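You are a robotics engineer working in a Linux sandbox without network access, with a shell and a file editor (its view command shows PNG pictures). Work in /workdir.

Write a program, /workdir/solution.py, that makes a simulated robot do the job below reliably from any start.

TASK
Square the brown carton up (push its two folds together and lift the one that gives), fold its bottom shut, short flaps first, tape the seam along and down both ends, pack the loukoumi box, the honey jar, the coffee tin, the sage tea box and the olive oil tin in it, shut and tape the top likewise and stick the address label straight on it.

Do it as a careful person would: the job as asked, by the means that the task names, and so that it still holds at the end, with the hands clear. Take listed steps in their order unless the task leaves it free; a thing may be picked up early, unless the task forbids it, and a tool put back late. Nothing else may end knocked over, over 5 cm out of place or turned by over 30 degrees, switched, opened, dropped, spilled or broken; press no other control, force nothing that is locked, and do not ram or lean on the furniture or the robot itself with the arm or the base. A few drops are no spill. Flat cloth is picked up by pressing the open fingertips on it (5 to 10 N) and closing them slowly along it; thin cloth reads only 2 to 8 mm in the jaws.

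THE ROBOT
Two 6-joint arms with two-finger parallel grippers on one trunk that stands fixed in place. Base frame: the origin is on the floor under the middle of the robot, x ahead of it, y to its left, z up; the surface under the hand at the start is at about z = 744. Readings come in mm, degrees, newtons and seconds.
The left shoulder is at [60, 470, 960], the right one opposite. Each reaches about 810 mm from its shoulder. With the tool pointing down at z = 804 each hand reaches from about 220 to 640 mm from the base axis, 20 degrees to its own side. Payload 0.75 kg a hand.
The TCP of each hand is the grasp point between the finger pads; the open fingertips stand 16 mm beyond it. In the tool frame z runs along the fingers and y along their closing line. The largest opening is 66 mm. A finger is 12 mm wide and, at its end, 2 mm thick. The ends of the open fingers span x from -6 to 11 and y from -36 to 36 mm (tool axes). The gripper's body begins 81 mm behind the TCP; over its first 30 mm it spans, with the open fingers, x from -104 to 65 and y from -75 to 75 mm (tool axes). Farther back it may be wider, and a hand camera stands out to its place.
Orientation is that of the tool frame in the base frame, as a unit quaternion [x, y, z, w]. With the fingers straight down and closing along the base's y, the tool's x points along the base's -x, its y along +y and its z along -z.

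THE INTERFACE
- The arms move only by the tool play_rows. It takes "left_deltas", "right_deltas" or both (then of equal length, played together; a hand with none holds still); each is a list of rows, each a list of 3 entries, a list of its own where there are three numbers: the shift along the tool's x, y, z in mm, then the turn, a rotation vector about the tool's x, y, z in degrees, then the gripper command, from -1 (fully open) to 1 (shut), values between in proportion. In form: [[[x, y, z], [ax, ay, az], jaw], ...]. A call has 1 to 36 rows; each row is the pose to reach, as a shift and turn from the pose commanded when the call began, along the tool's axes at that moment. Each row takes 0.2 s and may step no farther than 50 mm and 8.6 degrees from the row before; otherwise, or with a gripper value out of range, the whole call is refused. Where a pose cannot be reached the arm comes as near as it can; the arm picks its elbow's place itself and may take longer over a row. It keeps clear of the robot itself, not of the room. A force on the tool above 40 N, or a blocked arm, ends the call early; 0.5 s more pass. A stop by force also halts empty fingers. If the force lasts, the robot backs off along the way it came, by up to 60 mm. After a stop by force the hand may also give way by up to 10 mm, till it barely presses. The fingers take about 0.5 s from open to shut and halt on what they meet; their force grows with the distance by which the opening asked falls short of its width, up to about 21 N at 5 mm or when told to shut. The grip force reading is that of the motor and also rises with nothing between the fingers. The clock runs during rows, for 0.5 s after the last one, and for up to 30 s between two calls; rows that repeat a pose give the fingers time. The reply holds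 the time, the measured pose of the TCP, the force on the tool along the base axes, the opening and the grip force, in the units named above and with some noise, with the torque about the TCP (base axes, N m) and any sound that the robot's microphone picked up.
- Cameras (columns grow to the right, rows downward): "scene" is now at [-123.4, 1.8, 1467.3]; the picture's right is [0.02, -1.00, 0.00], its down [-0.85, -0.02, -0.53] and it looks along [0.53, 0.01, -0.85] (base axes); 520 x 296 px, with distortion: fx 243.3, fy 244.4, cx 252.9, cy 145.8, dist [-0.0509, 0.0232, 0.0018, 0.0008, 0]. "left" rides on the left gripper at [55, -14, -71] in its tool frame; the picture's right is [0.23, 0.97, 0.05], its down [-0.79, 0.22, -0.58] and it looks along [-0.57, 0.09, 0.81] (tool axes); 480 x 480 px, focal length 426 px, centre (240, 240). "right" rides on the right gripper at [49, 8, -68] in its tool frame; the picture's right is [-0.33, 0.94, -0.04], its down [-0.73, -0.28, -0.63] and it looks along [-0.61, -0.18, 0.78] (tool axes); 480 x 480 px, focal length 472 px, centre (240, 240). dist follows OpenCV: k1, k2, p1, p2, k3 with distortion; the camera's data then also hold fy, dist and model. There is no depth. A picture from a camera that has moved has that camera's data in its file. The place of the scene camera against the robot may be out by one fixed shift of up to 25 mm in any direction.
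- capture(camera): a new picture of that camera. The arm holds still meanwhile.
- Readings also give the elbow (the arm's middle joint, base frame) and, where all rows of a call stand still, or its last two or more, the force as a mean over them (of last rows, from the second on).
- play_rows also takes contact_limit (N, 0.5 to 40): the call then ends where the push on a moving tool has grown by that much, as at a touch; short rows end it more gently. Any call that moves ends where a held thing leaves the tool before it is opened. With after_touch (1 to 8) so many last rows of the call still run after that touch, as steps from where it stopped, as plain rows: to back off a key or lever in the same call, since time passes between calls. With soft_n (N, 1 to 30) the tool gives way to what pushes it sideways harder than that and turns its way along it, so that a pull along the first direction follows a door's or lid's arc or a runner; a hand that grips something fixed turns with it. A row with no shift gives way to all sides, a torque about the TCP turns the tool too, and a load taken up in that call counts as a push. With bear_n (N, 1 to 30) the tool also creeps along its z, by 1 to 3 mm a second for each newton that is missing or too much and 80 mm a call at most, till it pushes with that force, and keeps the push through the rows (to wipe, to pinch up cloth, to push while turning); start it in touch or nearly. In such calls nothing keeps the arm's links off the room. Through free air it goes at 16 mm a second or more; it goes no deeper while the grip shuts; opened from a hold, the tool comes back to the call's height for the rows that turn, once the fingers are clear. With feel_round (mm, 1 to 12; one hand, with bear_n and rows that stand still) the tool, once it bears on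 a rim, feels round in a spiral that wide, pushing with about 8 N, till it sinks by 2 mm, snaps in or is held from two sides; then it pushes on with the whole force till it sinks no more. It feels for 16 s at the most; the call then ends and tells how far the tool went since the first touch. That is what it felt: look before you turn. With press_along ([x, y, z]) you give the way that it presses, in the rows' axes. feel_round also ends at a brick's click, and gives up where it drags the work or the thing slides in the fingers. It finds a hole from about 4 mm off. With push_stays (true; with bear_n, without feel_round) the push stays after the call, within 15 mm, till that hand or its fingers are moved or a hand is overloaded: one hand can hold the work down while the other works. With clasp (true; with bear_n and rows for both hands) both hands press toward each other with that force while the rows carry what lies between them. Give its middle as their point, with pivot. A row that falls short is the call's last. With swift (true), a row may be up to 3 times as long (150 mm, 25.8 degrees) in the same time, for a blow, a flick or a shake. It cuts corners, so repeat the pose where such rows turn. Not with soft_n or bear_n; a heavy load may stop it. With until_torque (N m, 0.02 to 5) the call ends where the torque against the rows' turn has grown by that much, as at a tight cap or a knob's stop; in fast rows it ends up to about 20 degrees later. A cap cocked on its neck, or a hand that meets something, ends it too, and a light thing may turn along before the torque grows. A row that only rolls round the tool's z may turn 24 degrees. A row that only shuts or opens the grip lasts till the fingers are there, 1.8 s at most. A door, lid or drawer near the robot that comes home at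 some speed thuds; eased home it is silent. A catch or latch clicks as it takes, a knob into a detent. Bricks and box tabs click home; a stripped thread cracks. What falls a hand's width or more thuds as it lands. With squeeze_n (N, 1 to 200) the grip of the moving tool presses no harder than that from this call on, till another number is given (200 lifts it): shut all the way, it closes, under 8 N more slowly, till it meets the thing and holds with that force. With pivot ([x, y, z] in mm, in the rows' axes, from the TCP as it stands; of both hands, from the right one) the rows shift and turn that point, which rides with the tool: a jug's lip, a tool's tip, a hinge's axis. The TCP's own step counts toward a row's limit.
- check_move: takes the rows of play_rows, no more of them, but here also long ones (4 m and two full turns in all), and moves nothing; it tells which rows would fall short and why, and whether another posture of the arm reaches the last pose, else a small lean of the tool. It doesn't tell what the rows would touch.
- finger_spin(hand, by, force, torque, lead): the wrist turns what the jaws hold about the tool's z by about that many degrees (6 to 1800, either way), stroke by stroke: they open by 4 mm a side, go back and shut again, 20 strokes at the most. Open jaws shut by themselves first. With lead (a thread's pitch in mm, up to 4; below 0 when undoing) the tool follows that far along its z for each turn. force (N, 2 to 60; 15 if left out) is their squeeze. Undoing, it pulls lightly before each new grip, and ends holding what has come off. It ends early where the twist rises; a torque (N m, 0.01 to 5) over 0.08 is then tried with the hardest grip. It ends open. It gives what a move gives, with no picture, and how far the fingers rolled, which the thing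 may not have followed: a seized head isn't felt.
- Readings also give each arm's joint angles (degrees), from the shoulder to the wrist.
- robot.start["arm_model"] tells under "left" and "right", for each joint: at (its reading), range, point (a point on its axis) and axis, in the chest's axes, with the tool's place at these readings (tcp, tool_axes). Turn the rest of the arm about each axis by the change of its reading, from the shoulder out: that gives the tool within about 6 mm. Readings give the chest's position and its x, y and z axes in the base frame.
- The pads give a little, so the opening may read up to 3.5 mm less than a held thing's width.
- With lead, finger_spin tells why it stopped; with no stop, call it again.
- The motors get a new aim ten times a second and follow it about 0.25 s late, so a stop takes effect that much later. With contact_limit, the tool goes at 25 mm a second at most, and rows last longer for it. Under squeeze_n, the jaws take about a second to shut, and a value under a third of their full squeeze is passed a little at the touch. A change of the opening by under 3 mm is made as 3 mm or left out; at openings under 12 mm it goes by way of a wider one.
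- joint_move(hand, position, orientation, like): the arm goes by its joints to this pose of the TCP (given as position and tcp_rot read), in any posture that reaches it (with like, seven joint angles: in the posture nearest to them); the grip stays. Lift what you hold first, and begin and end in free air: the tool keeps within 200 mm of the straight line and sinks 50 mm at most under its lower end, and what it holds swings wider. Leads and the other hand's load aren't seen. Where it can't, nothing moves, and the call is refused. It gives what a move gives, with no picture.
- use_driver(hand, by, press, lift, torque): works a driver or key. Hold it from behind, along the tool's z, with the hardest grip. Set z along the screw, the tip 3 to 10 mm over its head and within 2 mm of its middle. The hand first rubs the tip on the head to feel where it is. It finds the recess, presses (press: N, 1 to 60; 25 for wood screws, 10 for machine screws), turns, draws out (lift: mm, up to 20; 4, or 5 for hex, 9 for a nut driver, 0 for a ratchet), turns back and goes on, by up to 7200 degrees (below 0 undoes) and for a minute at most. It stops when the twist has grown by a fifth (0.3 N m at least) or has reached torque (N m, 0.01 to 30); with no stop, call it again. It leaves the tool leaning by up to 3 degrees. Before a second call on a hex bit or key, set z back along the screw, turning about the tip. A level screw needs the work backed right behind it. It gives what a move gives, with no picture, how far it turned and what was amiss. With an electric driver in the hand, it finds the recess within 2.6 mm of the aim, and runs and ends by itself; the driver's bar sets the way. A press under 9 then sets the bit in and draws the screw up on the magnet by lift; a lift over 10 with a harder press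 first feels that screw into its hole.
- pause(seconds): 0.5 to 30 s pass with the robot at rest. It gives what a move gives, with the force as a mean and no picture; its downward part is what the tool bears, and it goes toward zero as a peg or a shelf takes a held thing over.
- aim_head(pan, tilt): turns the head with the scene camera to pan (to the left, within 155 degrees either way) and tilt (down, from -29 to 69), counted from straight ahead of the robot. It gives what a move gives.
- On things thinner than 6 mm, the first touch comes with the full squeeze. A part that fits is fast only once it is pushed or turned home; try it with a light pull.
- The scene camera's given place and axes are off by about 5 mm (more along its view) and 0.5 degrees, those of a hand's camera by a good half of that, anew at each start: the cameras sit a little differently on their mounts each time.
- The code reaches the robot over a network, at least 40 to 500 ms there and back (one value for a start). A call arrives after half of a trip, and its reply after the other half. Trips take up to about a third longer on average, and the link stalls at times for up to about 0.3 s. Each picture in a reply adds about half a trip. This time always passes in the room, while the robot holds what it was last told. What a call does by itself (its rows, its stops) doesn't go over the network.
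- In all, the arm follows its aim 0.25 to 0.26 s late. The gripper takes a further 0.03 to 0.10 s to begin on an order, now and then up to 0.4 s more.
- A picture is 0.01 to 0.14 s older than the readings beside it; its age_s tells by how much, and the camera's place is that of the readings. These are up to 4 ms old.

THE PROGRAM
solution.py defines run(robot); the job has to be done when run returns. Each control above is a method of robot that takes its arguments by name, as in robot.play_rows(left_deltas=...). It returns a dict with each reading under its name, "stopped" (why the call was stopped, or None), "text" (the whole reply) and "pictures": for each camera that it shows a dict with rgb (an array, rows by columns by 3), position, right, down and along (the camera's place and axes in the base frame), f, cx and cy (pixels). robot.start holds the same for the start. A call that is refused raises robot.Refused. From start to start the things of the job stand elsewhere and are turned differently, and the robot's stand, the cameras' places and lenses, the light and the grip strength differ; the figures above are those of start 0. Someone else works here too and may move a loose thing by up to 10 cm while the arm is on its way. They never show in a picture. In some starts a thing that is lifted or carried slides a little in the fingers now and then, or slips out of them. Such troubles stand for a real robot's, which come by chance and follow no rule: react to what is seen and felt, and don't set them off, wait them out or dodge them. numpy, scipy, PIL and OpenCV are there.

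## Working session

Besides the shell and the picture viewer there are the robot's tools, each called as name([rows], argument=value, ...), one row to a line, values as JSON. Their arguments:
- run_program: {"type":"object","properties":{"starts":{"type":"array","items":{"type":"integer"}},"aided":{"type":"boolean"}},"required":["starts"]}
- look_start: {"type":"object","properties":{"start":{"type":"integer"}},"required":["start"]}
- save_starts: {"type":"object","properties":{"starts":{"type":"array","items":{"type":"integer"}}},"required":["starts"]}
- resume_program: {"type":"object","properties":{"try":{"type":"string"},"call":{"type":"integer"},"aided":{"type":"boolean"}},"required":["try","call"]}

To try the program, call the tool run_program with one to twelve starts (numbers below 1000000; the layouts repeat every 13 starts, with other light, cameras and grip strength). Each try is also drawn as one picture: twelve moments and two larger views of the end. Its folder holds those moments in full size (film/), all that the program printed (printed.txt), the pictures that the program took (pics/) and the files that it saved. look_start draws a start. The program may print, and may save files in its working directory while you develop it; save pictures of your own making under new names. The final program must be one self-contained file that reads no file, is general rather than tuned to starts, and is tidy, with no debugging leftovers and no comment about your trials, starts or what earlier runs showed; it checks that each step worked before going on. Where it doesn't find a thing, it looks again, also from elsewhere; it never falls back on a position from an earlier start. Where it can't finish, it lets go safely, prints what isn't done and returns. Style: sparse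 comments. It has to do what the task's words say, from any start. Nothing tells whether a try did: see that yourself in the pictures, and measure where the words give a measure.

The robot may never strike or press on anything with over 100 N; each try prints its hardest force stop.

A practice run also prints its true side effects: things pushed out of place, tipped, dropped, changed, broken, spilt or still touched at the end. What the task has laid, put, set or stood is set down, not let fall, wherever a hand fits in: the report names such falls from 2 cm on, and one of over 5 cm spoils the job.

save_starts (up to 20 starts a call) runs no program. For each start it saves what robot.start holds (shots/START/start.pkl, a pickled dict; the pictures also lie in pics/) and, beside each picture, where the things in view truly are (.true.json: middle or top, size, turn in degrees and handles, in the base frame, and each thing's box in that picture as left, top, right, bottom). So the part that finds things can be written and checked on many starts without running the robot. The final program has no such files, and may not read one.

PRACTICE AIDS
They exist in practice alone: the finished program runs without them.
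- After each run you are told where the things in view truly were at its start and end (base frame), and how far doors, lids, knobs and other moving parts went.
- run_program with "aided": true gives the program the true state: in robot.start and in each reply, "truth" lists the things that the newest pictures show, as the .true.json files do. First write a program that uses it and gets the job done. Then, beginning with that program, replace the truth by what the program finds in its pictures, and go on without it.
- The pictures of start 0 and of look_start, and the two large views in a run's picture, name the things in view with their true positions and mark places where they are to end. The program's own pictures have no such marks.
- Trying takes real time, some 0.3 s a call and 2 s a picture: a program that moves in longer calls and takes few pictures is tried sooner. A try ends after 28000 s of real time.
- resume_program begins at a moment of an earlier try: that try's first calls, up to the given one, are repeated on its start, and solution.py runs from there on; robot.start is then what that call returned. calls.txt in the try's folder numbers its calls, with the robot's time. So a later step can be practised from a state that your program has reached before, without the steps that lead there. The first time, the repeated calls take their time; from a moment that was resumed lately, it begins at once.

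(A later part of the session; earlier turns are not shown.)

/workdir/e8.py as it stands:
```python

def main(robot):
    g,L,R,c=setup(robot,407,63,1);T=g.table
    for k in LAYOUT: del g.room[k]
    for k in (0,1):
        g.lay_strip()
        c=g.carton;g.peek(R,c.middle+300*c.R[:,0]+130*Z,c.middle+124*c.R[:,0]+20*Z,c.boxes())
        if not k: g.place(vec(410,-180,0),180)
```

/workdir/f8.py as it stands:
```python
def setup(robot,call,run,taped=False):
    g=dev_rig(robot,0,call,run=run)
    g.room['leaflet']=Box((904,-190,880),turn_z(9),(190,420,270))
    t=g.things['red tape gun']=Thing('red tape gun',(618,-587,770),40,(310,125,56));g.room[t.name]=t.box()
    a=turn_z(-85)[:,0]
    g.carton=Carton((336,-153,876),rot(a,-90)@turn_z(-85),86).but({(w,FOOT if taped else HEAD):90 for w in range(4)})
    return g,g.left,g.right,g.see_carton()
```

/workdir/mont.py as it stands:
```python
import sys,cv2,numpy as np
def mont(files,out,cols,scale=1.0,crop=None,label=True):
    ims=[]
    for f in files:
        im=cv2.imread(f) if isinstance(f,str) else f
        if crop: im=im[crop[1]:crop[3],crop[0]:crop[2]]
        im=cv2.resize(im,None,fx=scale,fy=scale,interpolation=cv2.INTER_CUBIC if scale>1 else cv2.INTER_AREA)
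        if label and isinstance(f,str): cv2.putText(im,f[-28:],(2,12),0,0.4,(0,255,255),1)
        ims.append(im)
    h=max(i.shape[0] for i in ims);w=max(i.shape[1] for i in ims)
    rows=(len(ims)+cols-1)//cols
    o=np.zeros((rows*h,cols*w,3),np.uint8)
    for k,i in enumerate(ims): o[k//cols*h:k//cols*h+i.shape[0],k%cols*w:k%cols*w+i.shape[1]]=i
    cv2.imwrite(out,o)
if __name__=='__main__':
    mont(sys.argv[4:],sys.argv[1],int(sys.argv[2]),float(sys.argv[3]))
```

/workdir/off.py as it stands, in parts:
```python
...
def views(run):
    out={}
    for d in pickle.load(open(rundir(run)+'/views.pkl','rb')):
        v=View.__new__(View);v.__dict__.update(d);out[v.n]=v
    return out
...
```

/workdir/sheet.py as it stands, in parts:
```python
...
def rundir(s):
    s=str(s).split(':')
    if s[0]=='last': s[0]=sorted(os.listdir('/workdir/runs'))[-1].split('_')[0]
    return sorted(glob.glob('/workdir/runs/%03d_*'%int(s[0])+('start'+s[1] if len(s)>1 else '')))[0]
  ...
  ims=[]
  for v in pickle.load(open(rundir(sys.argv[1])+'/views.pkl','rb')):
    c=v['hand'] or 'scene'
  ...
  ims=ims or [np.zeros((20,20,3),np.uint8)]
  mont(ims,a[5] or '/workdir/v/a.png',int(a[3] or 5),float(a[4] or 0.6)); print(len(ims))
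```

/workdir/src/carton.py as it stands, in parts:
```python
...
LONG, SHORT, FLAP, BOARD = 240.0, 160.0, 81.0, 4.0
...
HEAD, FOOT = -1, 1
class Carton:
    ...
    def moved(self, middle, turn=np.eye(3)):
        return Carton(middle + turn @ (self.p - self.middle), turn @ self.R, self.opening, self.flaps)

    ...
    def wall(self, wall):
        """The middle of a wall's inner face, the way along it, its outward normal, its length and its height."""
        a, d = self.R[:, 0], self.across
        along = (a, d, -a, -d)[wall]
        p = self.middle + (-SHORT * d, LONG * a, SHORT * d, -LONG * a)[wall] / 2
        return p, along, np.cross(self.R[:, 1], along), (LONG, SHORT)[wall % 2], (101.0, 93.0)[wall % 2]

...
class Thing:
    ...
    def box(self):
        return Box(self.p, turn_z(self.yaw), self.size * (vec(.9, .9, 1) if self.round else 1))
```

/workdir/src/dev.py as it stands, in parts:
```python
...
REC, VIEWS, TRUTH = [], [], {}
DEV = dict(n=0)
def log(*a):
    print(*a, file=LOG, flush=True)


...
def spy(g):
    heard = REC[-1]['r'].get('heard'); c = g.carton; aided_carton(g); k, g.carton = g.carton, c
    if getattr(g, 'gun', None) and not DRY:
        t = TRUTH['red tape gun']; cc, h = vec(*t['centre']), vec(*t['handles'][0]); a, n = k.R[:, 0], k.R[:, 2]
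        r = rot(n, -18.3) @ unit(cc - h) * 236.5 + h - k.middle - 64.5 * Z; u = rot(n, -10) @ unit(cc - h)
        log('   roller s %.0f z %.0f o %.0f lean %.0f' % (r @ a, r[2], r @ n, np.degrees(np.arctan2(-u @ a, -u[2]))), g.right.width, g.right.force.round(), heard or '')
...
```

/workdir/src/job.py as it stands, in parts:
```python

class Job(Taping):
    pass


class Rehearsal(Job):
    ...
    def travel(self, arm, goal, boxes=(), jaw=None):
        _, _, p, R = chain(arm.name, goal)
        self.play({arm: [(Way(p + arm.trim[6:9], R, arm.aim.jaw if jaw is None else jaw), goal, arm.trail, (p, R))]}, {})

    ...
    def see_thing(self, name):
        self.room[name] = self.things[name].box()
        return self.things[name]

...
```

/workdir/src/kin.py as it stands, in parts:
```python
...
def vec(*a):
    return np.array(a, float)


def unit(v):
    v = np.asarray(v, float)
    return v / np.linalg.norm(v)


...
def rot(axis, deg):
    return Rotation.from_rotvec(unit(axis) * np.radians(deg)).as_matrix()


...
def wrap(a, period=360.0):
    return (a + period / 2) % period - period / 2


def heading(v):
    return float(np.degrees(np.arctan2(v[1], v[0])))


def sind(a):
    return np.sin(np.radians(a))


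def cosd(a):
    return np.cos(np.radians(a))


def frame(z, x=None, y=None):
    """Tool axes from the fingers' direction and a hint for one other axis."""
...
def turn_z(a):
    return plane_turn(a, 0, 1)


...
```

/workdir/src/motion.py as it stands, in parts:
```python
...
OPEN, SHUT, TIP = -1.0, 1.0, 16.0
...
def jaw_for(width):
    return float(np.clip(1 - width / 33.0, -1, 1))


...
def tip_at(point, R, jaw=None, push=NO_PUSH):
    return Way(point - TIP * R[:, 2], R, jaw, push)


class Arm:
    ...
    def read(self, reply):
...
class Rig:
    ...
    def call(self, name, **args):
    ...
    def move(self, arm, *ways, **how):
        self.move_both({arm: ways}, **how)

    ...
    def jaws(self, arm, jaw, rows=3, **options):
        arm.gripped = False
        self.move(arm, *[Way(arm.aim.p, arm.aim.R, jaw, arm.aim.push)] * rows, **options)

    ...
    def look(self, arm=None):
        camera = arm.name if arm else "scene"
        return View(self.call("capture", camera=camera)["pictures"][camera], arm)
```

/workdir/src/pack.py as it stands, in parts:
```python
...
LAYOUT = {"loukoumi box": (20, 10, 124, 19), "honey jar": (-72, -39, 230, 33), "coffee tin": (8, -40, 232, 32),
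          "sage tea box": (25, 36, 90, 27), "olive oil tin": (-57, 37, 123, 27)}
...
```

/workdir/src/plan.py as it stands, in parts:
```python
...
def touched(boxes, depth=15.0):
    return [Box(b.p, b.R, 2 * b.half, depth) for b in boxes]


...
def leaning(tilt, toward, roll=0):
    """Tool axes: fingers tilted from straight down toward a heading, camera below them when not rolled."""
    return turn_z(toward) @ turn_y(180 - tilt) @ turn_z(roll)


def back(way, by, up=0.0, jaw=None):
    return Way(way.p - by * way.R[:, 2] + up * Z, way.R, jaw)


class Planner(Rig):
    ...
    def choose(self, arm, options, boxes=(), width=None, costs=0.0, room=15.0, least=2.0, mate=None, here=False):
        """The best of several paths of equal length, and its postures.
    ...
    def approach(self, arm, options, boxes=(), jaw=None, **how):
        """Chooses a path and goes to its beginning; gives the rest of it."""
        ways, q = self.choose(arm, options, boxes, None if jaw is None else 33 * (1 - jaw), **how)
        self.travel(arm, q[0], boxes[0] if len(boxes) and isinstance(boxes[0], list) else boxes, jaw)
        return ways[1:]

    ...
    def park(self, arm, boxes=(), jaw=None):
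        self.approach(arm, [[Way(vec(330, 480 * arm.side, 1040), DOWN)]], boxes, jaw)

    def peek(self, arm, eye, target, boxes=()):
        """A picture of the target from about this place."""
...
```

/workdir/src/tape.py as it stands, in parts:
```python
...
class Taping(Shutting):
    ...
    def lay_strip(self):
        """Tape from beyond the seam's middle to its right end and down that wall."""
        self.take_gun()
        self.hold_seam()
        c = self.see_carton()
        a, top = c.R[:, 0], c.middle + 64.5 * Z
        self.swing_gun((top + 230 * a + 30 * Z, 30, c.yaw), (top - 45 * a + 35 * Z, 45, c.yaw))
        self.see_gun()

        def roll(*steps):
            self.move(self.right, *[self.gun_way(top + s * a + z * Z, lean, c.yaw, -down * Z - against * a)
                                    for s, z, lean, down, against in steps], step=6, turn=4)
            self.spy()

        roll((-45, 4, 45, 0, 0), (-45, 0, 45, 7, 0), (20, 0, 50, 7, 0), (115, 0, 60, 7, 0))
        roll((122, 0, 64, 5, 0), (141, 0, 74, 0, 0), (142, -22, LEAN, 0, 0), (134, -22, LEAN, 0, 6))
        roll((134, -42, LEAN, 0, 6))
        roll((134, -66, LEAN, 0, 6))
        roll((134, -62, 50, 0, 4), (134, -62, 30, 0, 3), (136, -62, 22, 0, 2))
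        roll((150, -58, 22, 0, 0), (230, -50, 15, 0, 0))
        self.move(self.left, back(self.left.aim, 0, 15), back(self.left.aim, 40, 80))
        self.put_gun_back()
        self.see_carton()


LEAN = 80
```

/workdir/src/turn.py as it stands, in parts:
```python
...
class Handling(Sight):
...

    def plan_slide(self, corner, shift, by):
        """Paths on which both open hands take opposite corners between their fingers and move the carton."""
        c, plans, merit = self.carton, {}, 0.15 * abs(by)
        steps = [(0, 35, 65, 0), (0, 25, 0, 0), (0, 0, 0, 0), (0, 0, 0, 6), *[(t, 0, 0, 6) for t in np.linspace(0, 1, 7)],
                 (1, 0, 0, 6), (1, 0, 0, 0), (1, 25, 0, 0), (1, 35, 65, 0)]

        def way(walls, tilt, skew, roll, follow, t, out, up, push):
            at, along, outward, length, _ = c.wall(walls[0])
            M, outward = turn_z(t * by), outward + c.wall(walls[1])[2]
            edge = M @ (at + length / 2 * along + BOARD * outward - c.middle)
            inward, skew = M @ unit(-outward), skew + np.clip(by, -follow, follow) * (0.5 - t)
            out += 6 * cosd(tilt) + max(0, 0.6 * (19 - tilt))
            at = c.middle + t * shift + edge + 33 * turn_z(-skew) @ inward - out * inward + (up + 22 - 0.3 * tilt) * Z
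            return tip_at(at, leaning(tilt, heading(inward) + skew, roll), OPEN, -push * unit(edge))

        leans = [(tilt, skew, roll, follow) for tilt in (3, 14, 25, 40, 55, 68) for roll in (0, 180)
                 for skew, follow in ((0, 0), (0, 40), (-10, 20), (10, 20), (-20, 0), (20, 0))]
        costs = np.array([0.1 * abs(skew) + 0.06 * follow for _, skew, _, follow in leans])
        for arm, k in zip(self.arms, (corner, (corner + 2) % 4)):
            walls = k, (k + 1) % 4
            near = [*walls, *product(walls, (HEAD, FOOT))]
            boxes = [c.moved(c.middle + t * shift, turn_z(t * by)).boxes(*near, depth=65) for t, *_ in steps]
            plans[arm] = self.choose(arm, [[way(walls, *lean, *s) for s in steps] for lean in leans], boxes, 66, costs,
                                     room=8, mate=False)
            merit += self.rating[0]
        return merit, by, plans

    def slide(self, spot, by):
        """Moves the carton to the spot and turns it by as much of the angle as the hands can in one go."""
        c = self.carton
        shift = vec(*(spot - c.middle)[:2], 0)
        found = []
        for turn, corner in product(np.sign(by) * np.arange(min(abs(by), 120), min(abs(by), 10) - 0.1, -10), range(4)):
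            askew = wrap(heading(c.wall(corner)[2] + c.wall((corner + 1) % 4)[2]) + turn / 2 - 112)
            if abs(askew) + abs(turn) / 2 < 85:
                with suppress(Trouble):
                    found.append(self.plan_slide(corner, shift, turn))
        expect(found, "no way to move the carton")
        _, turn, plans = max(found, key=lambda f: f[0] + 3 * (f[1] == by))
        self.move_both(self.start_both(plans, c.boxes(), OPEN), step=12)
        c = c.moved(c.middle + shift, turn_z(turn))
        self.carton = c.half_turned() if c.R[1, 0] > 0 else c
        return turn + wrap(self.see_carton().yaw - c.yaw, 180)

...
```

```bash
cd /workdir && python3 - <<'E'
s=open('src/turn.py').read()
a=s.index('    def plan_slide(');b=s.index('    def slide(')
s=s[:a]+'''    def plan_slide(self, hold, shift, by):
        """Paths on which the open hands clasp the carton by opposite walls or corners and move it."""
        c, plans, merit = self.carton, {}, 0.15 * abs(by) + 3 * len(hold)
        steps = [(0, 35, 65, 0), (0, 25, 0, 0), (0, 0, 0, 0), (0, 0, 0, 7), *[(t, 0, 0, 7) for t in np.linspace(0, 1, 5)],
                 (1, 0, 0, 7), (1, 0, 0, 0), (1, 25, 0, 0), (1, 35, 65, 0)]
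        slants = ((0, 0), (0, 40), (-10, 20), (10, 20), (-22, 0), (22, 0)) if len(hold) == 2 else ((0, 0),)
        leans = [(tilt, roll, *slant) for tilt, roll, slant in product((3, 14, 25, 40, 55, 68), (0, 180), slants)]
        costs = np.array([0.1 * abs(skew) + 0.06 * follow for _, _, skew, follow in leans])
        stages = [c.moved(c.middle + t * shift, turn_z(t * by)) for t, *_ in steps]
        for arm, walls in zip(self.arms, (hold, [(wall + 2) % 4 for wall in hold])):
            outward = sum(c.wall(wall)[2] for wall in walls)
            edge = sum(c.wall(wall)[0] - c.middle for wall in walls) + BOARD * outward

            def way(tilt, roll, skew, follow, t, out, up, push):
                M, skew = turn_z(t * by), skew + np.clip(by, -follow, follow) * (0.5 - t)
                inward, out = M @ unit(-outward), out + 6 * cosd(tilt) + max(0, 0.6 * (19 - tilt))
                at = c.middle + t * shift + M @ edge + 33 * (len(hold) - 1) * turn_z(-skew) @ inward - out * inward
                return tip_at(at + (up + 22 - 0.3 * tilt) * Z, leaning(tilt, heading(inward) + skew, roll), OPEN,
                              -push * M @ unit(edge))

            boxes = [stage.boxes(*walls, *product(walls, (HEAD, FOOT)), depth=65) for stage in stages]
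            plans[arm] = self.choose(arm, [[way(*lean, *s) for s in steps] for lean in leans], boxes, 66, costs,
                                     room=8, mate=False)
            merit += self.rating[0]
        return merit, by, plans

'''+s[b:]
s=s.replace('''        for turn, corner in product(np.sign(by) * np.arange(min(abs(by), 120), min(abs(by), 10) - 0.1, -10), range(4)):
            askew = wrap(heading(c.wall(corner)[2] + c.wall((corner + 1) % 4)[2]) + turn / 2 - 112)
            if abs(askew) + abs(turn) / 2 < 85:
                with suppress(Trouble):
                    found.append(self.plan_slide(corner, shift, turn))
''','''        holds = [[wall, (wall + 1) % 4][:n] for wall in range(4) for n in (1, 2)]
        for turn, hold in product(np.sign(by) * np.arange(min(abs(by), 90), min(abs(by), 10) - 0.1, -10), holds):
            askew = wrap(heading(sum(c.wall(wall)[2] for wall in hold)) + turn / 2 - 112)
            if abs(askew) + abs(turn) / 2 < 30 + 20 * len(hold):
                with suppress(Trouble):
                    found.append(self.plan_slide(hold, shift, turn))
''')
open('src/turn.py','w').write(s)
E
./mk f8.py e8.py && time python3 dry.py 63 407 | tail -3; grep -e " ps " -e " C " /tmp/dry/log.txt | sed -n '9,$p' | sed 's/np.float64//g; s/\(\.[0-9]\)[0-9]*/\1/g' | cut -c1-45 | head -44 | paste - - - -
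```

```text
dry ok
   C 466 mid [ 434. -182.  797.] yaw -87 up [	   ps [3] ((8.5), (60.0))	   ps [3] ((7.8), (50.0))	   ps [3] ((6.6), (40.0))
   ps [3, 0] ((-3.8), (40.0))	   ps [3] ((5.4), (30.0))	   ps [3, 0] ((4.4), (30.0))	   ps [3] ((4.1), (20.0))
   ps [3, 0] ((6.1), (20.0))	   ps [3] ((2.9), (10.0))	   ps [3, 0] ((5.1), (10.0))	   C 476 mid [ 410. -180.  797.] yaw -27 up [
   ps [2, 3] ((0.7), (50.0))	   ps [2, 3] ((6.1), (40.0))	   ps [2, 3] ((7.7), (30.0))	   ps [2, 3] ((6.5), (20.0))
   ps [2, 3] ((5.4), (10.0))	   C 483 mid [ 410. -180.  797.] yaw -177 up 	   ps [0] ((5.7), (60.0))	   ps [0] ((5.3), (50.0))
   ps [0] ((4.2), (40.0))	   ps [0] ((2.9), (30.0))	   ps [0] ((1.7), (20.0))	   ps [0, 1] ((-0.6), (20.0))
   ps [0] ((1.5), (10.0))	   ps [0, 1] ((4.3), (10.0))	   C 490 mid [ 410. -180.  797.] yaw -117 up 	   ps [3, 0] ((7.4), (30.0))
   ps [3, 0] ((6.3), (20.0))	   ps [3, 0] ((5.1), (10.0))	   C 497 mid [ 410. -180.  797.] yaw -87 up [	   C 512 mid [ 410. -180.  797.] yaw -87 up [
   C 521 mid [ 410. -180.  797.] yaw -87 up [	   C 525 mid [ 410. -180.  797.] yaw -87 up [	   C 529 mid [ 410. -180.  797.] yaw -87 up [	   C 533 mid [ 410. -180.  797.] yaw -87 up [
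   C 538 mid [ 410. -180.  797.] yaw -87 up [	   C 542 mid [ 410. -180.  797.] yaw -87 up [	   C 551 mid [ 410. -180.  797.] yaw -87 up [	
real	0m6.077s
user	0m6.166s
sys	0m0.080s
```

resume_program(try="063_start0", call=407, aided=true)

```text
start 0: the program ran to its end; ended at 1039 s after 147 calls; force stops 0; side effects: none; picture: runs/064_start0/film.png
truly, at the start (base frame, mm): loukoumi box middle [358.0, 102.0, 761.0], turned 27.0 degrees; brown carton inside top [418.0, -147.0, 828.0], turned -81.0 degrees; honey jar middle [561.0, 271.0, 775.0], turned -93.0 degrees; coffee tin middle [426.0, 236.0, 782.0], turned 5.0 degrees; sage tea box middle [335.0, 230.0, 779.0], turned -167.0 degrees; olive oil tin middle [671.0, 144.0, 782.0], turned -80.0 degrees; address label middle [486.0, 102.0, 819.0], turned -76.0 degrees; brown carton left bottom flap middle [370.0, -115.0, 753.0], turned to 0.0 degrees (shut 90.0, open 0.0); brown carton front bottom flap middle [372.0, -155.0, 746.0], turned to 0.0 degrees (shut 90.0, open 0.0); label feeder middle [511.0, 108.0, 782.0], turned -76.0 degrees; brown carton left wall middle [456.0, -101.0, 753.0], turned to 2.0 degrees (shut 90.0, open 0.0); brown carton back bottom flap middle [398.0, -313.0, 756.0], turned to 0.0 degrees (shut 90.0, open 0.0); brown carton left top flap middle [542.0, -87.0, 753.0], turned to 0.0 degrees (shut 90.0, open 0.0); brown carton back wall middle [488.0, -298.0, 756.0], turned to 178.0 degrees (shut 90.0, open 0.0); brown carton front top flap middle [552.0, -126.0, 746.0], turned to 0.0 degrees (shut 90.0, open 0.0); brown carton back top flap middle [578.0, -284.0, 756.0], turned to 0.0 degrees (shut 90.0, open 0.0)
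truly, at the end (base frame, mm): brown carton middle [331.0, -179.0, 797.0], turned 89.0 degrees; address label middle [486.0, 102.0, 819.0], turned -76.0 degrees; brown carton left wall middle [412.0, -299.0, 797.0], turned to 87.6 degrees (shut 90.0, open 0.0); brown carton right top flap middle [416.0, -96.0, 843.0], turned to 90.0 degrees (shut 90.0, open 0.0); brown carton left top flap middle [410.0, -258.0, 843.0], turned to 90.0 degrees (shut 90.0, open 0.0); brown carton right wall middle [415.0, -55.0, 797.0], turned to 87.6 degrees (shut 90.0, open 0.0); brown carton front top flap middle [372.0, -179.0, 847.0], turned to 90.2 degrees (shut 90.0, open 0.0); brown carton back top flap middle [454.0, -174.0, 847.0], turned to 90.3 degrees (shut 90.0, open 0.0); brown carton left bottom flap middle [410.0, -258.0, 750.0], turned to 89.7 degrees (shut 90.0, open 0.0); brown carton back wall middle [495.0, -175.0, 797.0], turned to 92.4 degrees (shut 90.0, open 0.0); brown carton front bottom flap middle [372.0, -179.0, 746.0], turned to 90.0 degrees (shut 90.0, open 0.0); label feeder middle [511.0, 108.0, 782.0], turned -76.0 degrees; red tape gun middle [621.0, -587.0, 773.0], turned 41.0 degrees
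truly, parts that move: brown carton left bottom flap turns from 90 (shut) to 0 (open) degrees: 0 at the start, 0 to 89.8 on the way, 89.7 at the end; brown carton front bottom flap turns from 90 (shut) to 0 (open) degrees: 0 at the start, 0 to 90 on the way, 90 at the end; brown carton left wall turns from 90 (shut) to 0 (open) degrees: 2 at the start, 2 to 87.6 on the way, 87.6 at the end; brown carton back bottom flap turns from 90 (shut) to 0 (open) degrees: 0 at the start, 0 to 90 on the way, 90 at the end; brown carton left top flap turns from 90 (shut) to 0 (open) degrees: 0 at the start, -0.1 to 100.6 on the way, 90 at the end; brown carton back wall turns from 90 (shut) to 0 (open) degrees: 178 at the start, 92.4 to 178 on the way, 92.4 at the end; brown carton front top flap turns from 90 (shut) to 0 (open) degrees: 0 at the start, 0 to 90.3 on the way, 90.2 at the end; brown carton back top flap turns from 90 (shut) to 0 (open) degrees: 0 at the start, 0 to 90.3 on the way, 90.3 at the end
```

```bash
cd /workdir && ./lc | sed 's/ up .*H/ H/; s/ F\[.*//'
```

```text
 C 410 mid [434 -182 797] yaw -87 H[47, 89, 53, 89]
 gun 420 [-9.6 0.9 0.5] roller [16.2 -35.5 233.1]
 C 425 mid [434 -182 797] yaw -87 H[90, 90, 90, 90]
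 gun 429 [-5.4 2.2 3.7] roller [21.5 -35.5 236.2]
430 !! ['heard: rip, rip, rip, rip']
 C 434 mid [434 -182 797] yaw -87 H[90, 90, 90, 90]
 roller s 113 z -0 o 2 lean 60 21.7 [-9 5 -2] 
435 !! ['heard: snap, rip']
 C 438 mid [434 -182 797] yaw -88 H[90, 90, 90, 90]
 roller s 136 z -37 o 2 lean 75 23.2 [9 -11 -10] snap, rip
439 !! ['heard: rip']
 C 442 mid [434 -182 797] yaw -88 H[90, 90, 90, 90]
 roller s 136 z -58 o 1 lean 74 23.2 [-2 -2 -1] rip
443 !! ['heard: snap, rip']
 C 446 mid [434 -182 797] yaw -88 H[90, 90, 90, 90]
 roller s 136 z -80 o -0 lean 75 23.2 [-7 1 0] snap, rip
447 !! ['heard: rip']
 C 451 mid [434 -182 797] yaw -88 H[90, 90, 90, 90]
 roller s 155 z -60 o 4 lean 16 23.2 [1 -3 -6] 
452 !! ['heard: snap']
 C 455 mid [434 -182 797] yaw -88 H[90, 90, 90, 90]
 roller s 249 z -48 o 6 lean 9 22.8 [-2 1 -10] snap
 C 464 mid [434 -182 797] yaw -88 H[90, 90, 90, 90]
 C 473 mid [414 -174 797] yaw -28 H[90, 90, 90, 90]
 C 479 mid [415 -177 797] yaw 180 H[90, 90, 90, 90]
 C 485 mid [415 -176 797] yaw -172 H[90, 90, 90, 90]
 C 492 mid [411 -176 797] yaw -118 H[90, 90, 90, 90]
 C 498 mid [413 -176 797] yaw -91 H[90, 90, 90, 90]
 gun 508 [-8 1.4 2.6] roller [14.3 -35.5 235.5]
 C 513 mid [413 -177 797] yaw -91 H[90, 90, 90, 90]
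 gun 517 [-4 2.6 4.5] roller [19 -35.5 237.4]
518 !! ['heard: rip, rip, rip, rip']
519 !! ['heard: rip']
 C 522 mid [413 -177 797] yaw -91 H[90, 90, 90, 90]
 roller s 111 z 1 o 1 lean 61 21.7 [-7 4 -1] rip
523 !! ['heard: rip']
 C 526 mid [413 -177 797] yaw -91 H[90, 90, 90, 90]
 roller s 137 z -39 o 0 lean 74 23.2 [7 -10 -10] rip
527 !! ['heard: rip']
 C 530 mid [413 -177 797] yaw -91 H[90, 90, 90, 90]
 roller s 136 z -58 o -1 lean 75 23.2 [-5 -0 0] rip
531 !! ['heard: snap, rip']
 C 534 mid [413 -177 797] yaw -91 H[90, 90, 90, 90]
 roller s 137 z -81 o 0 lean 75 23.2 [-5 0 0] snap, rip
535 !! ['heard: rip']
 C 539 mid [413 -177 797] yaw -91 H[90, 90, 90, 90]
 roller s 157 z -61 o 8 lean 16 23.2 [1 -4 -4] 
540 !! ['heard: snap']
 C 543 mid [413 -177 797] yaw -91 H[90, 90, 90, 90]
 roller s 249 z -49 o 4 lean 9 22.8 [2 -1 -10] snap
 C 552 mid [413 -177 797] yaw -91 H[90, 90, 90, 90]
```

```bash
cd /workdir && cat > pick.py <<'E'
#!/usr/bin/env python3
"""pick.py RUN cols scale n1 n2 ... : chosen pictures"""
import sys,cv2,numpy as np,pickle,os
from mont import mont
from sheet import rundir
V=pickle.load(open(rundir(sys.argv[1])+'/views.pkl','rb'));ims=[]
for n in map(int,sys.argv[4:]):
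    v=V[n] if n<0 else min(V,key=lambda v:abs(v['n']-n));im=v['rgb'][:,:,::-1];c=v['hand'] or 'scene'
    if v['hand']: im=np.rot90(im,int(np.round(np.degrees(np.arctan2(v['R'][2,0],-v['R'][2,1]))/90))).copy()
    else:
        q=(np.array([400,-150,850])-v['p'])@v['R'];u=q[:2]/q[2]*v['focal']+v['centre'];w=int(v['focal'][0]*float(os.environ.get('Z',0.75)))
        im=cv2.resize(cv2.getRectSubPix(im.copy(),(w,w),tuple(u)),(480,480),interpolation=cv2.INTER_CUBIC)
    im=(255*(im/255.)**0.75).astype(np.uint8);cv2.putText(im,str(v['n'])+c[0],(3,26),0,1,(0,255,255),2);ims.append(im)
mont(ims,'/workdir/v/a.png',int(sys.argv[2]),float(sys.argv[3]))
E
python3 pick.py last 2 1 466 554
```

```text
(no output)
```

View /workdir/v/a.png

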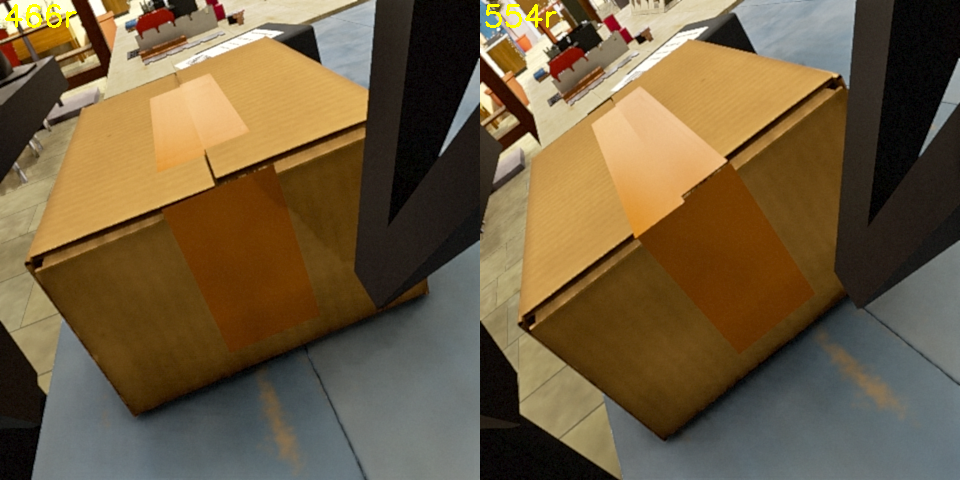

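```bash
cd /workdir && python3 - <<'E'
s=open('src/tape.py').read()
a=s.index('        roll((-45, 4');b=s.index('        self.move(self.left, back(self.left.aim, 0, 15)')
s=s[:a]+'''        roll((-40, 4, 38, 0, 0), (-40, 0, 38, 8, 0), (122, 0, 35, 8, 0))
        roll((128, -1, 52, 4, 1), (137, -6, 72, 1, 1), (139, -16, 80, 0, 0), (134, -14, 80, 0, 7), (134, -64, 80, 0, 7))
        roll((160, -64, 75, 0, 0), (175, -64, 30, 0, 0), (235, -45, 15, 0, 0))
'''+s[b:]
s=s.replace("(top - 45 * a + 35 * Z, 45, c.yaw)","(top - 40 * a + 35 * Z, 38, c.yaw)")
s=s[:s.index("\n\nLEAN = 80")]
open('src/tape.py','w').write(s)
E
cat > src/label.py <<'E'


# ---------------------------------------------------------------- the label

def pinch(at, along, dip, skew, flip, jaw=None):
    """The fingertips at this place on a label that runs on along a level direction, sloping down by dip."""
    return tip_at(at, rot(np.cross(Z, along), dip) @ turn_z(skew) @ frame(along, y=flip * Z), jaw)


class Labelling(Taping):
    def take_label(self):
        arm, c, label = self.left, self.carton, self.see_thing("address label")
        del self.room[label.name]
        u = turn_z(wrap(label.yaw + 90, 180))[:, 0]
        at = label.p - (label.size[1] / 2 - 17) * u
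        kinds = list(product((12, 22, 32), range(-45, 31, 15), (1, -1)))
        options = [[pinch(at + s * u + z * Z, u, dip + more, skew, flip) for s, z, more in
                    ((-50, 50 * sind(dip), 0), (-25, 25 * sind(dip), 0), (0, 0, 0), (4, 25, 8), (25, 65, 15), (45, 130, 15))]
                   for dip, skew, flip in kinds]
        boxes = c.boxes() + touched([self.room.pop("label feeder")], 10)
        ways, q = self.choose(arm, options, boxes, 30, np.array([0.05 * (dip + abs(skew)) for dip, skew, _ in kinds]))
        self.room["label feeder"] = self.things["label feeder"].box()
        self.travel(arm, q[0], c.boxes() + [label.box()], jaw_for(30))
        self.move(arm, ways[1], step=10, free=True)
        self.spy()
        self.move(arm, ways[2], step=8)
        self.spy()
        self.jaws(arm, SHUT, 6)
        self.spy()
        for way in ways[3:]:
            self.move(arm, way, step=5)
            self.spy()
        return kinds[options.index(ways)][1:]
E
sed -i 's/tape,job/tape,label,job/' mk; sed -i 's/class Job(Taping)/class Job(Labelling)/' src/job.py
cat >> src/dev.py <<'E'
def spy_label(g):
    g.look(); g.look(g.left); g.look(g.right); t = TRUTH.get("address label", {})
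    log("   label", DEV["n"], t.get("n"), [t.get(k) for k in ("centre", "size", "yaw", "tilt", "foot_top_z")], g.left.tip.round(), g.left.width, g.left.force.round())
E
cat > e8.py <<'E'

def main(robot):
    g,L,R,c=setup(robot,554,64,1);T=g.table
    for k in LAYOUT: del g.room[k]
    Job.spy=spy_label
    g.park(L,c.boxes())
    g.call('aim_head',pan=-5,tilt=48)
    g.peek(R,vec(660,-260,900),vec(880,-230,850),c.boxes())
    g.peek(R,vec(500,-140,930),vec(470,100,840),c.boxes())
    log(g.take_label())
E
./mk f8.py e8.py && python3 dry.py 64 554 | tail -3;  grep -e chose -e label /tmp/dry/log.txt | cut -c1-200 | head -5
```

```text
dry ok
   chose l of 1 score -0.5 gap 200.7 tilt 0 toward -180 [ -2. -17. 111.   0.  85.  -2.] 0.0s
   chose r of 270 score -1.4 gap 59.3 tilt 67 toward 48 [  9.  57.  54.  80.  35. -30.] 0.0s
   chose r of 270 score -2.2 gap 33.6 tilt 32 toward 113 [ 34.  47.  53.  33.  76. -79.] 0.0s
   chose l of 36 score -3.1 gap 15.9 tilt 53 toward 14 [ 57.  31.  80. -58.  63.   7.] 0.0s
   label 572 572 [[486.0, 102.0, 819.0], [76.0, 114.0, 0.0], -76.0, 0, [819.0, 820.0]] [424.  83. 832.] 30.0 [ 6. -9. -4.]
```

resume_program(try="064_start0", call=554, aided=true)

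```text
start 0: the program ran to its end; ended at 1074 s after 35 calls; force stops 0; side effects: parcel label is still touched; picture: runs/065_start0/film.png
truly, at the start (base frame, mm): loukoumi box middle [358.0, 102.0, 761.0], turned 27.0 degrees; brown carton inside top [418.0, -147.0, 828.0], turned -81.0 degrees; honey jar middle [561.0, 271.0, 775.0], turned -93.0 degrees; coffee tin middle [426.0, 236.0, 782.0], turned 5.0 degrees; sage tea box middle [335.0, 230.0, 779.0], turned -167.0 degrees; olive oil tin middle [671.0, 144.0, 782.0], turned -80.0 degrees; address label middle [486.0, 102.0, 819.0], turned -76.0 degrees; brown carton left bottom flap middle [370.0, -115.0, 753.0], turned to 0.0 degrees (shut 90.0, open 0.0); brown carton front bottom flap middle [372.0, -155.0, 746.0], turned to 0.0 degrees (shut 90.0, open 0.0); label feeder middle [511.0, 108.0, 782.0], turned -76.0 degrees; brown carton left wall middle [456.0, -101.0, 753.0], turned to 2.0 degrees (shut 90.0, open 0.0); brown carton back bottom flap middle [398.0, -313.0, 756.0], turned to 0.0 degrees (shut 90.0, open 0.0); brown carton left top flap middle [542.0, -87.0, 753.0], turned to 0.0 degrees (shut 90.0, open 0.0); brown carton back wall middle [488.0, -298.0, 756.0], turned to 178.0 degrees (shut 90.0, open 0.0); brown carton front top flap middle [552.0, -126.0, 746.0], turned to 0.0 degrees (shut 90.0, open 0.0); brown carton back top flap middle [578.0, -284.0, 756.0], turned to 0.0 degrees (shut 90.0, open 0.0)
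truly, at the end (base frame, mm): brown carton middle [332.0, -179.0, 797.0], turned 89.0 degrees; address label middle [514.0, 109.0, 916.0], turned -76.0 degrees; brown carton right top flap middle [417.0, -96.0, 843.0], turned to 90.0 degrees (shut 90.0, open 0.0); brown carton right wall middle [416.0, -55.0, 797.0], turned to 87.6 degrees (shut 90.0, open 0.0); brown carton back top flap middle [455.0, -174.0, 847.0], turned to 90.3 degrees (shut 90.0, open 0.0); brown carton back wall middle [496.0, -175.0, 797.0], turned to 92.4 degrees (shut 90.0, open 0.0); brown carton front top flap middle [373.0, -179.0, 847.0], turned to 90.3 degrees (shut 90.0, open 0.0); label feeder middle [511.0, 108.0, 782.0], turned -76.0 degrees; brown carton left top flap middle [411.0, -258.0, 843.0], turned to 90.0 degrees (shut 90.0, open 0.0); leaflet middle [904.0, -190.0, 877.0], turned -94.0 degrees
truly, parts that move: brown carton left bottom flap turns from 90 (shut) to 0 (open) degrees: 0 at the start, 0 to 89.7 on the way, 89.7 at the end; brown carton front bottom flap turns from 90 (shut) to 0 (open) degrees: 0 at the start, 0 to 90 on the way, 90 at the end; brown carton left wall turns from 90 (shut) to 0 (open) degrees: 2 at the start, 2 to 87.6 on the way, 87.6 at the end; brown carton back bottom flap turns from 90 (shut) to 0 (open) degrees: 0 at the start, 0 to 90 on the way, 90 at the end; brown carton left top flap turns from 90 (shut) to 0 (open) degrees: 0 at the start, 0 to 90 on the way, 90 at the end; brown carton back wall turns from 90 (shut) to 0 (open) degrees: 178 at the start, 92.4 to 178 on the way, 92.4 at the end; brown carton front top flap turns from 90 (shut) to 0 (open) degrees: 0 at the start, 0 to 90.3 on the way, 90.3 at the end; brown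 carton back top flap turns from 90 (shut) to 0 (open) degrees: 0 at the start, 0 to 90.3 on the way, 90.3 at the end
```

```bash
cd /workdir && ./lc; python3 sheet.py last r 560 999 4 0.7
```

```text
 C 557 mid [414 -177 797] yaw -91 up [-0.0, -1.0, 0.0] open 92 H[90, 90, 90, 90] F[90, 90, 90, 90]
 label 569 569 [[486.0, 102.0, 819.0], [76.0, 114.0, 0.0], -76.0, 0, [819.0, 820.0]] [424 87 828] 29.6 [-4 9 5]
 label 573 573 [[486.0, 102.0, 819.0], [76.0, 114.0, 0.0], -76.0, 0, [819.0, 820.0]] [446 93 818] 29.6 [-4 8 5]
 label 577 577 [[486.0, 102.0, 821.0], [76.0, 114.0, 0.0], -76.0, 0, [819.0, 823.0]] [446 92 821] 3.0 [-8 10 8]
 label 581 581 [[487.0, 102.0, 836.0], [76.0, 114.0, 0.0], -76.0, 15, [819.0, 852.0]] [448 93 844] 0.4 [1 -1 -7]
 label 585 585 [[499.0, 105.0, 856.0], [76.0, 114.0, 0.0], -76.0, 41, [819.0, 892.0]] [469 97 884] 0.4 [0 -0 -5]
 label 589 589 [[514.0, 109.0, 916.0], [76.0, 114.0, 0.0], -76.0, 49, [875.0, 957.0]] [488 103 948] 0.4 [1 -0 -6]
(0, 1)
8
```

View /workdir/v/a.png

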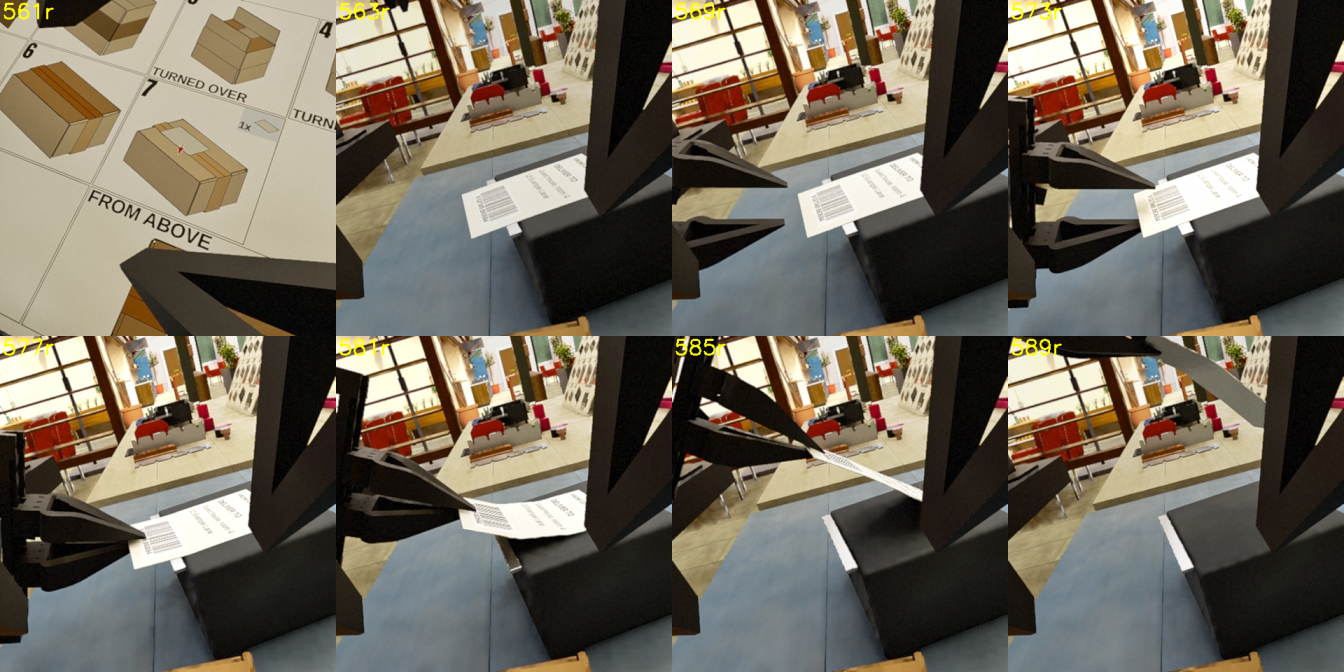

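```bash
cd /workdir && cat > src/label.py <<'E'


# ---------------------------------------------------------------- the label

def pinch(at, along, dip, skew, flip):
    """The fingertips at this place on a label that runs on along a level direction, sloping down by dip."""
    return tip_at(at, rot(np.cross(Z, along), dip) @ turn_z(skew) @ frame(along, y=flip * Z))


class Labelling(Taping):
    def label_place(self, side):
        return self.carton.middle + 39 * side * self.carton.R[:, 2] + 52.5 * Z

    def plan_laying(self, hold, mate=None):
        """The label's far end comes down first; also gives the side of the seam."""
        a, kinds = self.carton.R[:, 0], list(product((1, -1), (16, 22, 30)))
        options = [[pinch(self.label_place(side) + (57 - 96 * cosd(slope)) * a + (96 * sind(slope) + up) * Z, a, dip, *hold)
                    for slope, up in ((dip + 15, 50), (dip + 15, 18), (dip + 15, 0), (22, 0), (13, 0), (6, 0))]
                   for side, dip in kinds]
        ways, q = self.choose(self.left, options, touched(self.carton.boxes(), 30), 0,
                              np.array([0.2 * dip for _, dip in kinds]), mate=mate)
        return ways, q, kinds[options.index(ways)][0]

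    def take_label(self):
        arm, c, label = self.left, self.carton, self.see_thing("address label")
        u = turn_z(wrap(label.yaw + 90, 180))[:, 0]
        at, kinds, costs = label.p - 40 * u, [], []
        for hold in product(range(-45, 31, 15), (1, -1)):
            with suppress(Trouble):
                self.plan_laying(hold, mate=False)
                kinds += [(dip, *hold) for dip in (12, 22, 32)]
                costs += [0.05 * (dip + abs(hold[0])) - self.rating[0] for dip in (12, 22, 32)]
        options = [[pinch(at + s * u + z * Z, u, dip + more, *hold) for s, z, more in
                    ((-50, 50 * sind(dip), 0), (-25, 25 * sind(dip), 0), (0, 0, 0), (4, 25, 8), (25, 65, 15), (45, 130, 15))]
                   for dip, *hold in kinds]
        lying = self.room.pop(label.name)
        ways, q = self.choose(arm, options, c.boxes(), 30, np.array(costs), room=8, least=0)
        self.travel(arm, q[0], c.boxes() + [lying], jaw_for(30))
        self.move(arm, ways[1], step=10, free=True)
        self.move(arm, ways[2], step=8)
        self.jaws(arm, SHUT, 8)
        self.move(arm, *ways[3:], step=5)
        hold = kinds[options.index(ways)][1:]
        axes = pinch(at, X, 0, *hold).R.T
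        arm.held = [(*(TIP * Z + axes @ vec(s, n, -s / 4)), 18) for s, n in product((20, 50, 80), (-22, 22))]
        return hold

    def lay_label(self, hold):
        left, right, c = self.left, self.right, self.carton
        a, boxes, balls, left.held = c.R[:, 0], c.boxes(), left.held, []
        ways, q, side = self.plan_laying(hold)
        left.held = balls
        self.travel(left, q[0], boxes, pace=0.6)
        self.move(left, ways[1], step=8, free=True)
        self.spy()
        self.move(left, *ways[2:], step=4)
        left.held = []
        self.spy()

        def presses(R, *places):
            return [tip_at(self.label_place(side) + s * a + up * Z, R, push=-push * Z)
                    for s in places for up, push in ((14, 0), (0, 0), (0, 8), (0, 8), (0, 8), (0, 0), (14, 0))]

        leans = [leaning(tilt, c.yaw + 180, roll) for tilt, roll in product((0, 15, 30), (0, 180))]
        options = [[back(presses(R, 42)[0], 0, 50)] + presses(R, 42, 18) for R in leans]
        ways = self.approach(right, options, touched(boxes, 30), jaw_for(40), room=8)
        self.move(right, *ways[:-2], step=7)
        self.spy()
        self.move(left, *[back(left.aim, 0, 7, jaw_for(16))] * 4, back(left.aim, 60, 0), back(left.aim, 90, 70), step=7)
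        self.spy()
        self.move(right, *ways[-2:], *presses(ways[0].R, -2, -20, -36, -50, 52), step=7)
        self.move(right, back(right.aim, 0, 70))
        self.spy()
E
cat > e8.py <<'E'

def main(robot):
    g,L,R,c=setup(robot,554,64,1);T=g.table
    for k in LAYOUT: del g.room[k]
    Job.spy=spy_label
    g.park(L,c.boxes())
    g.call('aim_head',pan=-5,tilt=48)
    g.peek(R,vec(660,-260,900),vec(880,-230,790),c.boxes())
    g.peek(R,vec(330,-400,950),vec(400,-150,850),c.boxes())
    g.lay_label(g.take_label())
    g.peek(R,c.middle+250*Z-60*Y,c.middle+50*Z,c.boxes())
    g.peek(R,vec(330,-400,890),vec(400,-150,850),c.boxes())
E
./mk f8.py e8.py && python3 dry.py 64 554 | tail -3;  grep -e chose /tmp/dry/log.txt | cut -c1-200 | tail -5
```

```text
dry ok
   chose l of 24 score -12.7 gap 9.9 tilt 63 toward 14 [  59.   32.   84.  -71.   64. -162.] 0.0s
   chose l of 6 score -10.8 gap 13.1 tilt 60 toward -91 [53. 49. 71. 79. 33. -8.] 0.0s
   chose r of 6 score -0.7 gap 24.3 tilt 15 toward 89 [ 35.  14. 109.  16.  49. -64.] 0.0s
   chose r of 270 score -0.5 gap 41.1 tilt 25 toward -130 [ 39.  33.  63.  -5. 108. -45.] 0.0s
   chose r of 270 score -8.0 gap 38.3 tilt 44 toward 58 [   6.   -8.  154.   84.   33. -157.] 0.0s
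```

resume_program(try="064_start0", call=554, aided=true)

```text
start 0: the program ran to its end; ended at 1148 s after 47 calls; force stops 0; side effects: none; picture: runs/066_start0/film.png
truly, at the start (base frame, mm): loukoumi box middle [358.0, 102.0, 761.0], turned 27.0 degrees; brown carton inside top [418.0, -147.0, 828.0], turned -81.0 degrees; honey jar middle [561.0, 271.0, 775.0], turned -93.0 degrees; coffee tin middle [426.0, 236.0, 782.0], turned 5.0 degrees; sage tea box middle [335.0, 230.0, 779.0], turned -167.0 degrees; olive oil tin middle [671.0, 144.0, 782.0], turned -80.0 degrees; address label middle [486.0, 102.0, 819.0], turned -76.0 degrees; brown carton left bottom flap middle [370.0, -115.0, 753.0], turned to 0.0 degrees (shut 90.0, open 0.0); brown carton front bottom flap middle [372.0, -155.0, 746.0], turned to 0.0 degrees (shut 90.0, open 0.0); label feeder middle [511.0, 108.0, 782.0], turned -76.0 degrees; brown carton left wall middle [456.0, -101.0, 753.0], turned to 2.0 degrees (shut 90.0, open 0.0); brown carton back bottom flap middle [398.0, -313.0, 756.0], turned to 0.0 degrees (shut 90.0, open 0.0); brown carton left top flap middle [542.0, -87.0, 753.0], turned to 0.0 degrees (shut 90.0, open 0.0); brown carton back wall middle [488.0, -298.0, 756.0], turned to 178.0 degrees (shut 90.0, open 0.0); brown carton front top flap middle [552.0, -126.0, 746.0], turned to 0.0 degrees (shut 90.0, open 0.0); brown carton back top flap middle [578.0, -284.0, 756.0], turned to 0.0 degrees (shut 90.0, open 0.0)
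truly, at the end (base frame, mm): brown carton middle [332.0, -178.0, 797.0], turned 89.0 degrees; olive oil tin middle [377.0, -233.0, 789.0], turned 30.0 degrees; address label middle [370.0, -175.0, 849.0], turned 179.0 degrees; brown carton left top flap middle [410.0, -257.0, 843.0], turned to 89.9 degrees (shut 90.0, open 0.0); brown carton left wall middle [411.0, -298.0, 797.0], turned to 87.6 degrees (shut 90.0, open 0.0); brown carton right top flap middle [417.0, -95.0, 843.0], turned to 90.0 degrees (shut 90.0, open 0.0); brown carton front top flap middle [372.0, -178.0, 847.0], turned to 90.2 degrees (shut 90.0, open 0.0); brown carton right wall middle [416.0, -54.0, 797.0], turned to 87.6 degrees (shut 90.0, open 0.0); brown carton back top flap middle [455.0, -173.0, 847.0], turned to 90.2 degrees (shut 90.0, open 0.0); label feeder middle [511.0, 108.0, 782.0], turned -76.0 degrees; red tape gun middle [625.0, -584.0, 773.0], turned 41.0 degrees
truly, parts that move: brown carton left bottom flap turns from 90 (shut) to 0 (open) degrees: 0 at the start, 0 to 89.7 on the way, 89.7 at the end; brown carton front bottom flap turns from 90 (shut) to 0 (open) degrees: 0 at the start, 0 to 90 on the way, 90 at the end; brown carton left wall turns from 90 (shut) to 0 (open) degrees: 2 at the start, 2 to 87.6 on the way, 87.6 at the end; brown carton back bottom flap turns from 90 (shut) to 0 (open) degrees: 0 at the start, 0 to 0 on the way, 0 at the end; brown carton left top flap turns from 90 (shut) to 0 (open) degrees: 0 at the start, 0 to 90 on the way, 89.9 at the end; brown carton back wall turns from 90 (shut) to 0 (open) degrees: 178 at the start, 92.4 to 178 on the way, 92.4 at the end; brown carton front top flap turns from 90 (shut) to 0 (open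) degrees: 0 at the start, 0 to 90.3 on the way, 90.2 at the end; brown carton back top flap turns from 90 (shut) to 0 (open) degrees: 0 at the start, 0 to 90.3 on the way, 90.2 at the end
```

```bash
cd /workdir && ./lc; python3 sheet.py last r 560 999 5 0.6
```

```text
 C 557 mid [414 -177 797] yaw -91 up [-0.0, -1.0, 0.0] open 92 H[90, 90, 90, 90] F[90, 90, 90, 90]
 label 577 577 [[370.0, -194.0, 903.0], [76.0, 114.0, 0.0], 179.0, 43, [865.0, 940.0]] [375 -166 932] 0.4 [3 -4 3]
 label 581 581 [[370.0, -178.0, 860.0], [76.0, 114.0, 0.0], 179.0, 3, [849.0, 872.0]] [375 -138 863] 0.4 [2 -4 2]
 label 586 586 [[370.0, -177.0, 858.0], [76.0, 114.0, 0.0], 179.0, 0, [849.0, 868.0]] [375 -137 860] 0.4 [4 -4 1]
 label 590 590 [[370.0, -175.0, 850.0], [76.0, 114.0, 0.0], 179.0, 0, [849.0, 851.0]] [373 -58 970] 16.3 [2 -2 -7]
 label 597 597 [[370.0, -175.0, 849.0], [76.0, 114.0, 0.0], 179.0, 0, [849.0, 850.0]] [375 -57 969] 16.3 [3 -3 -6]
9
```

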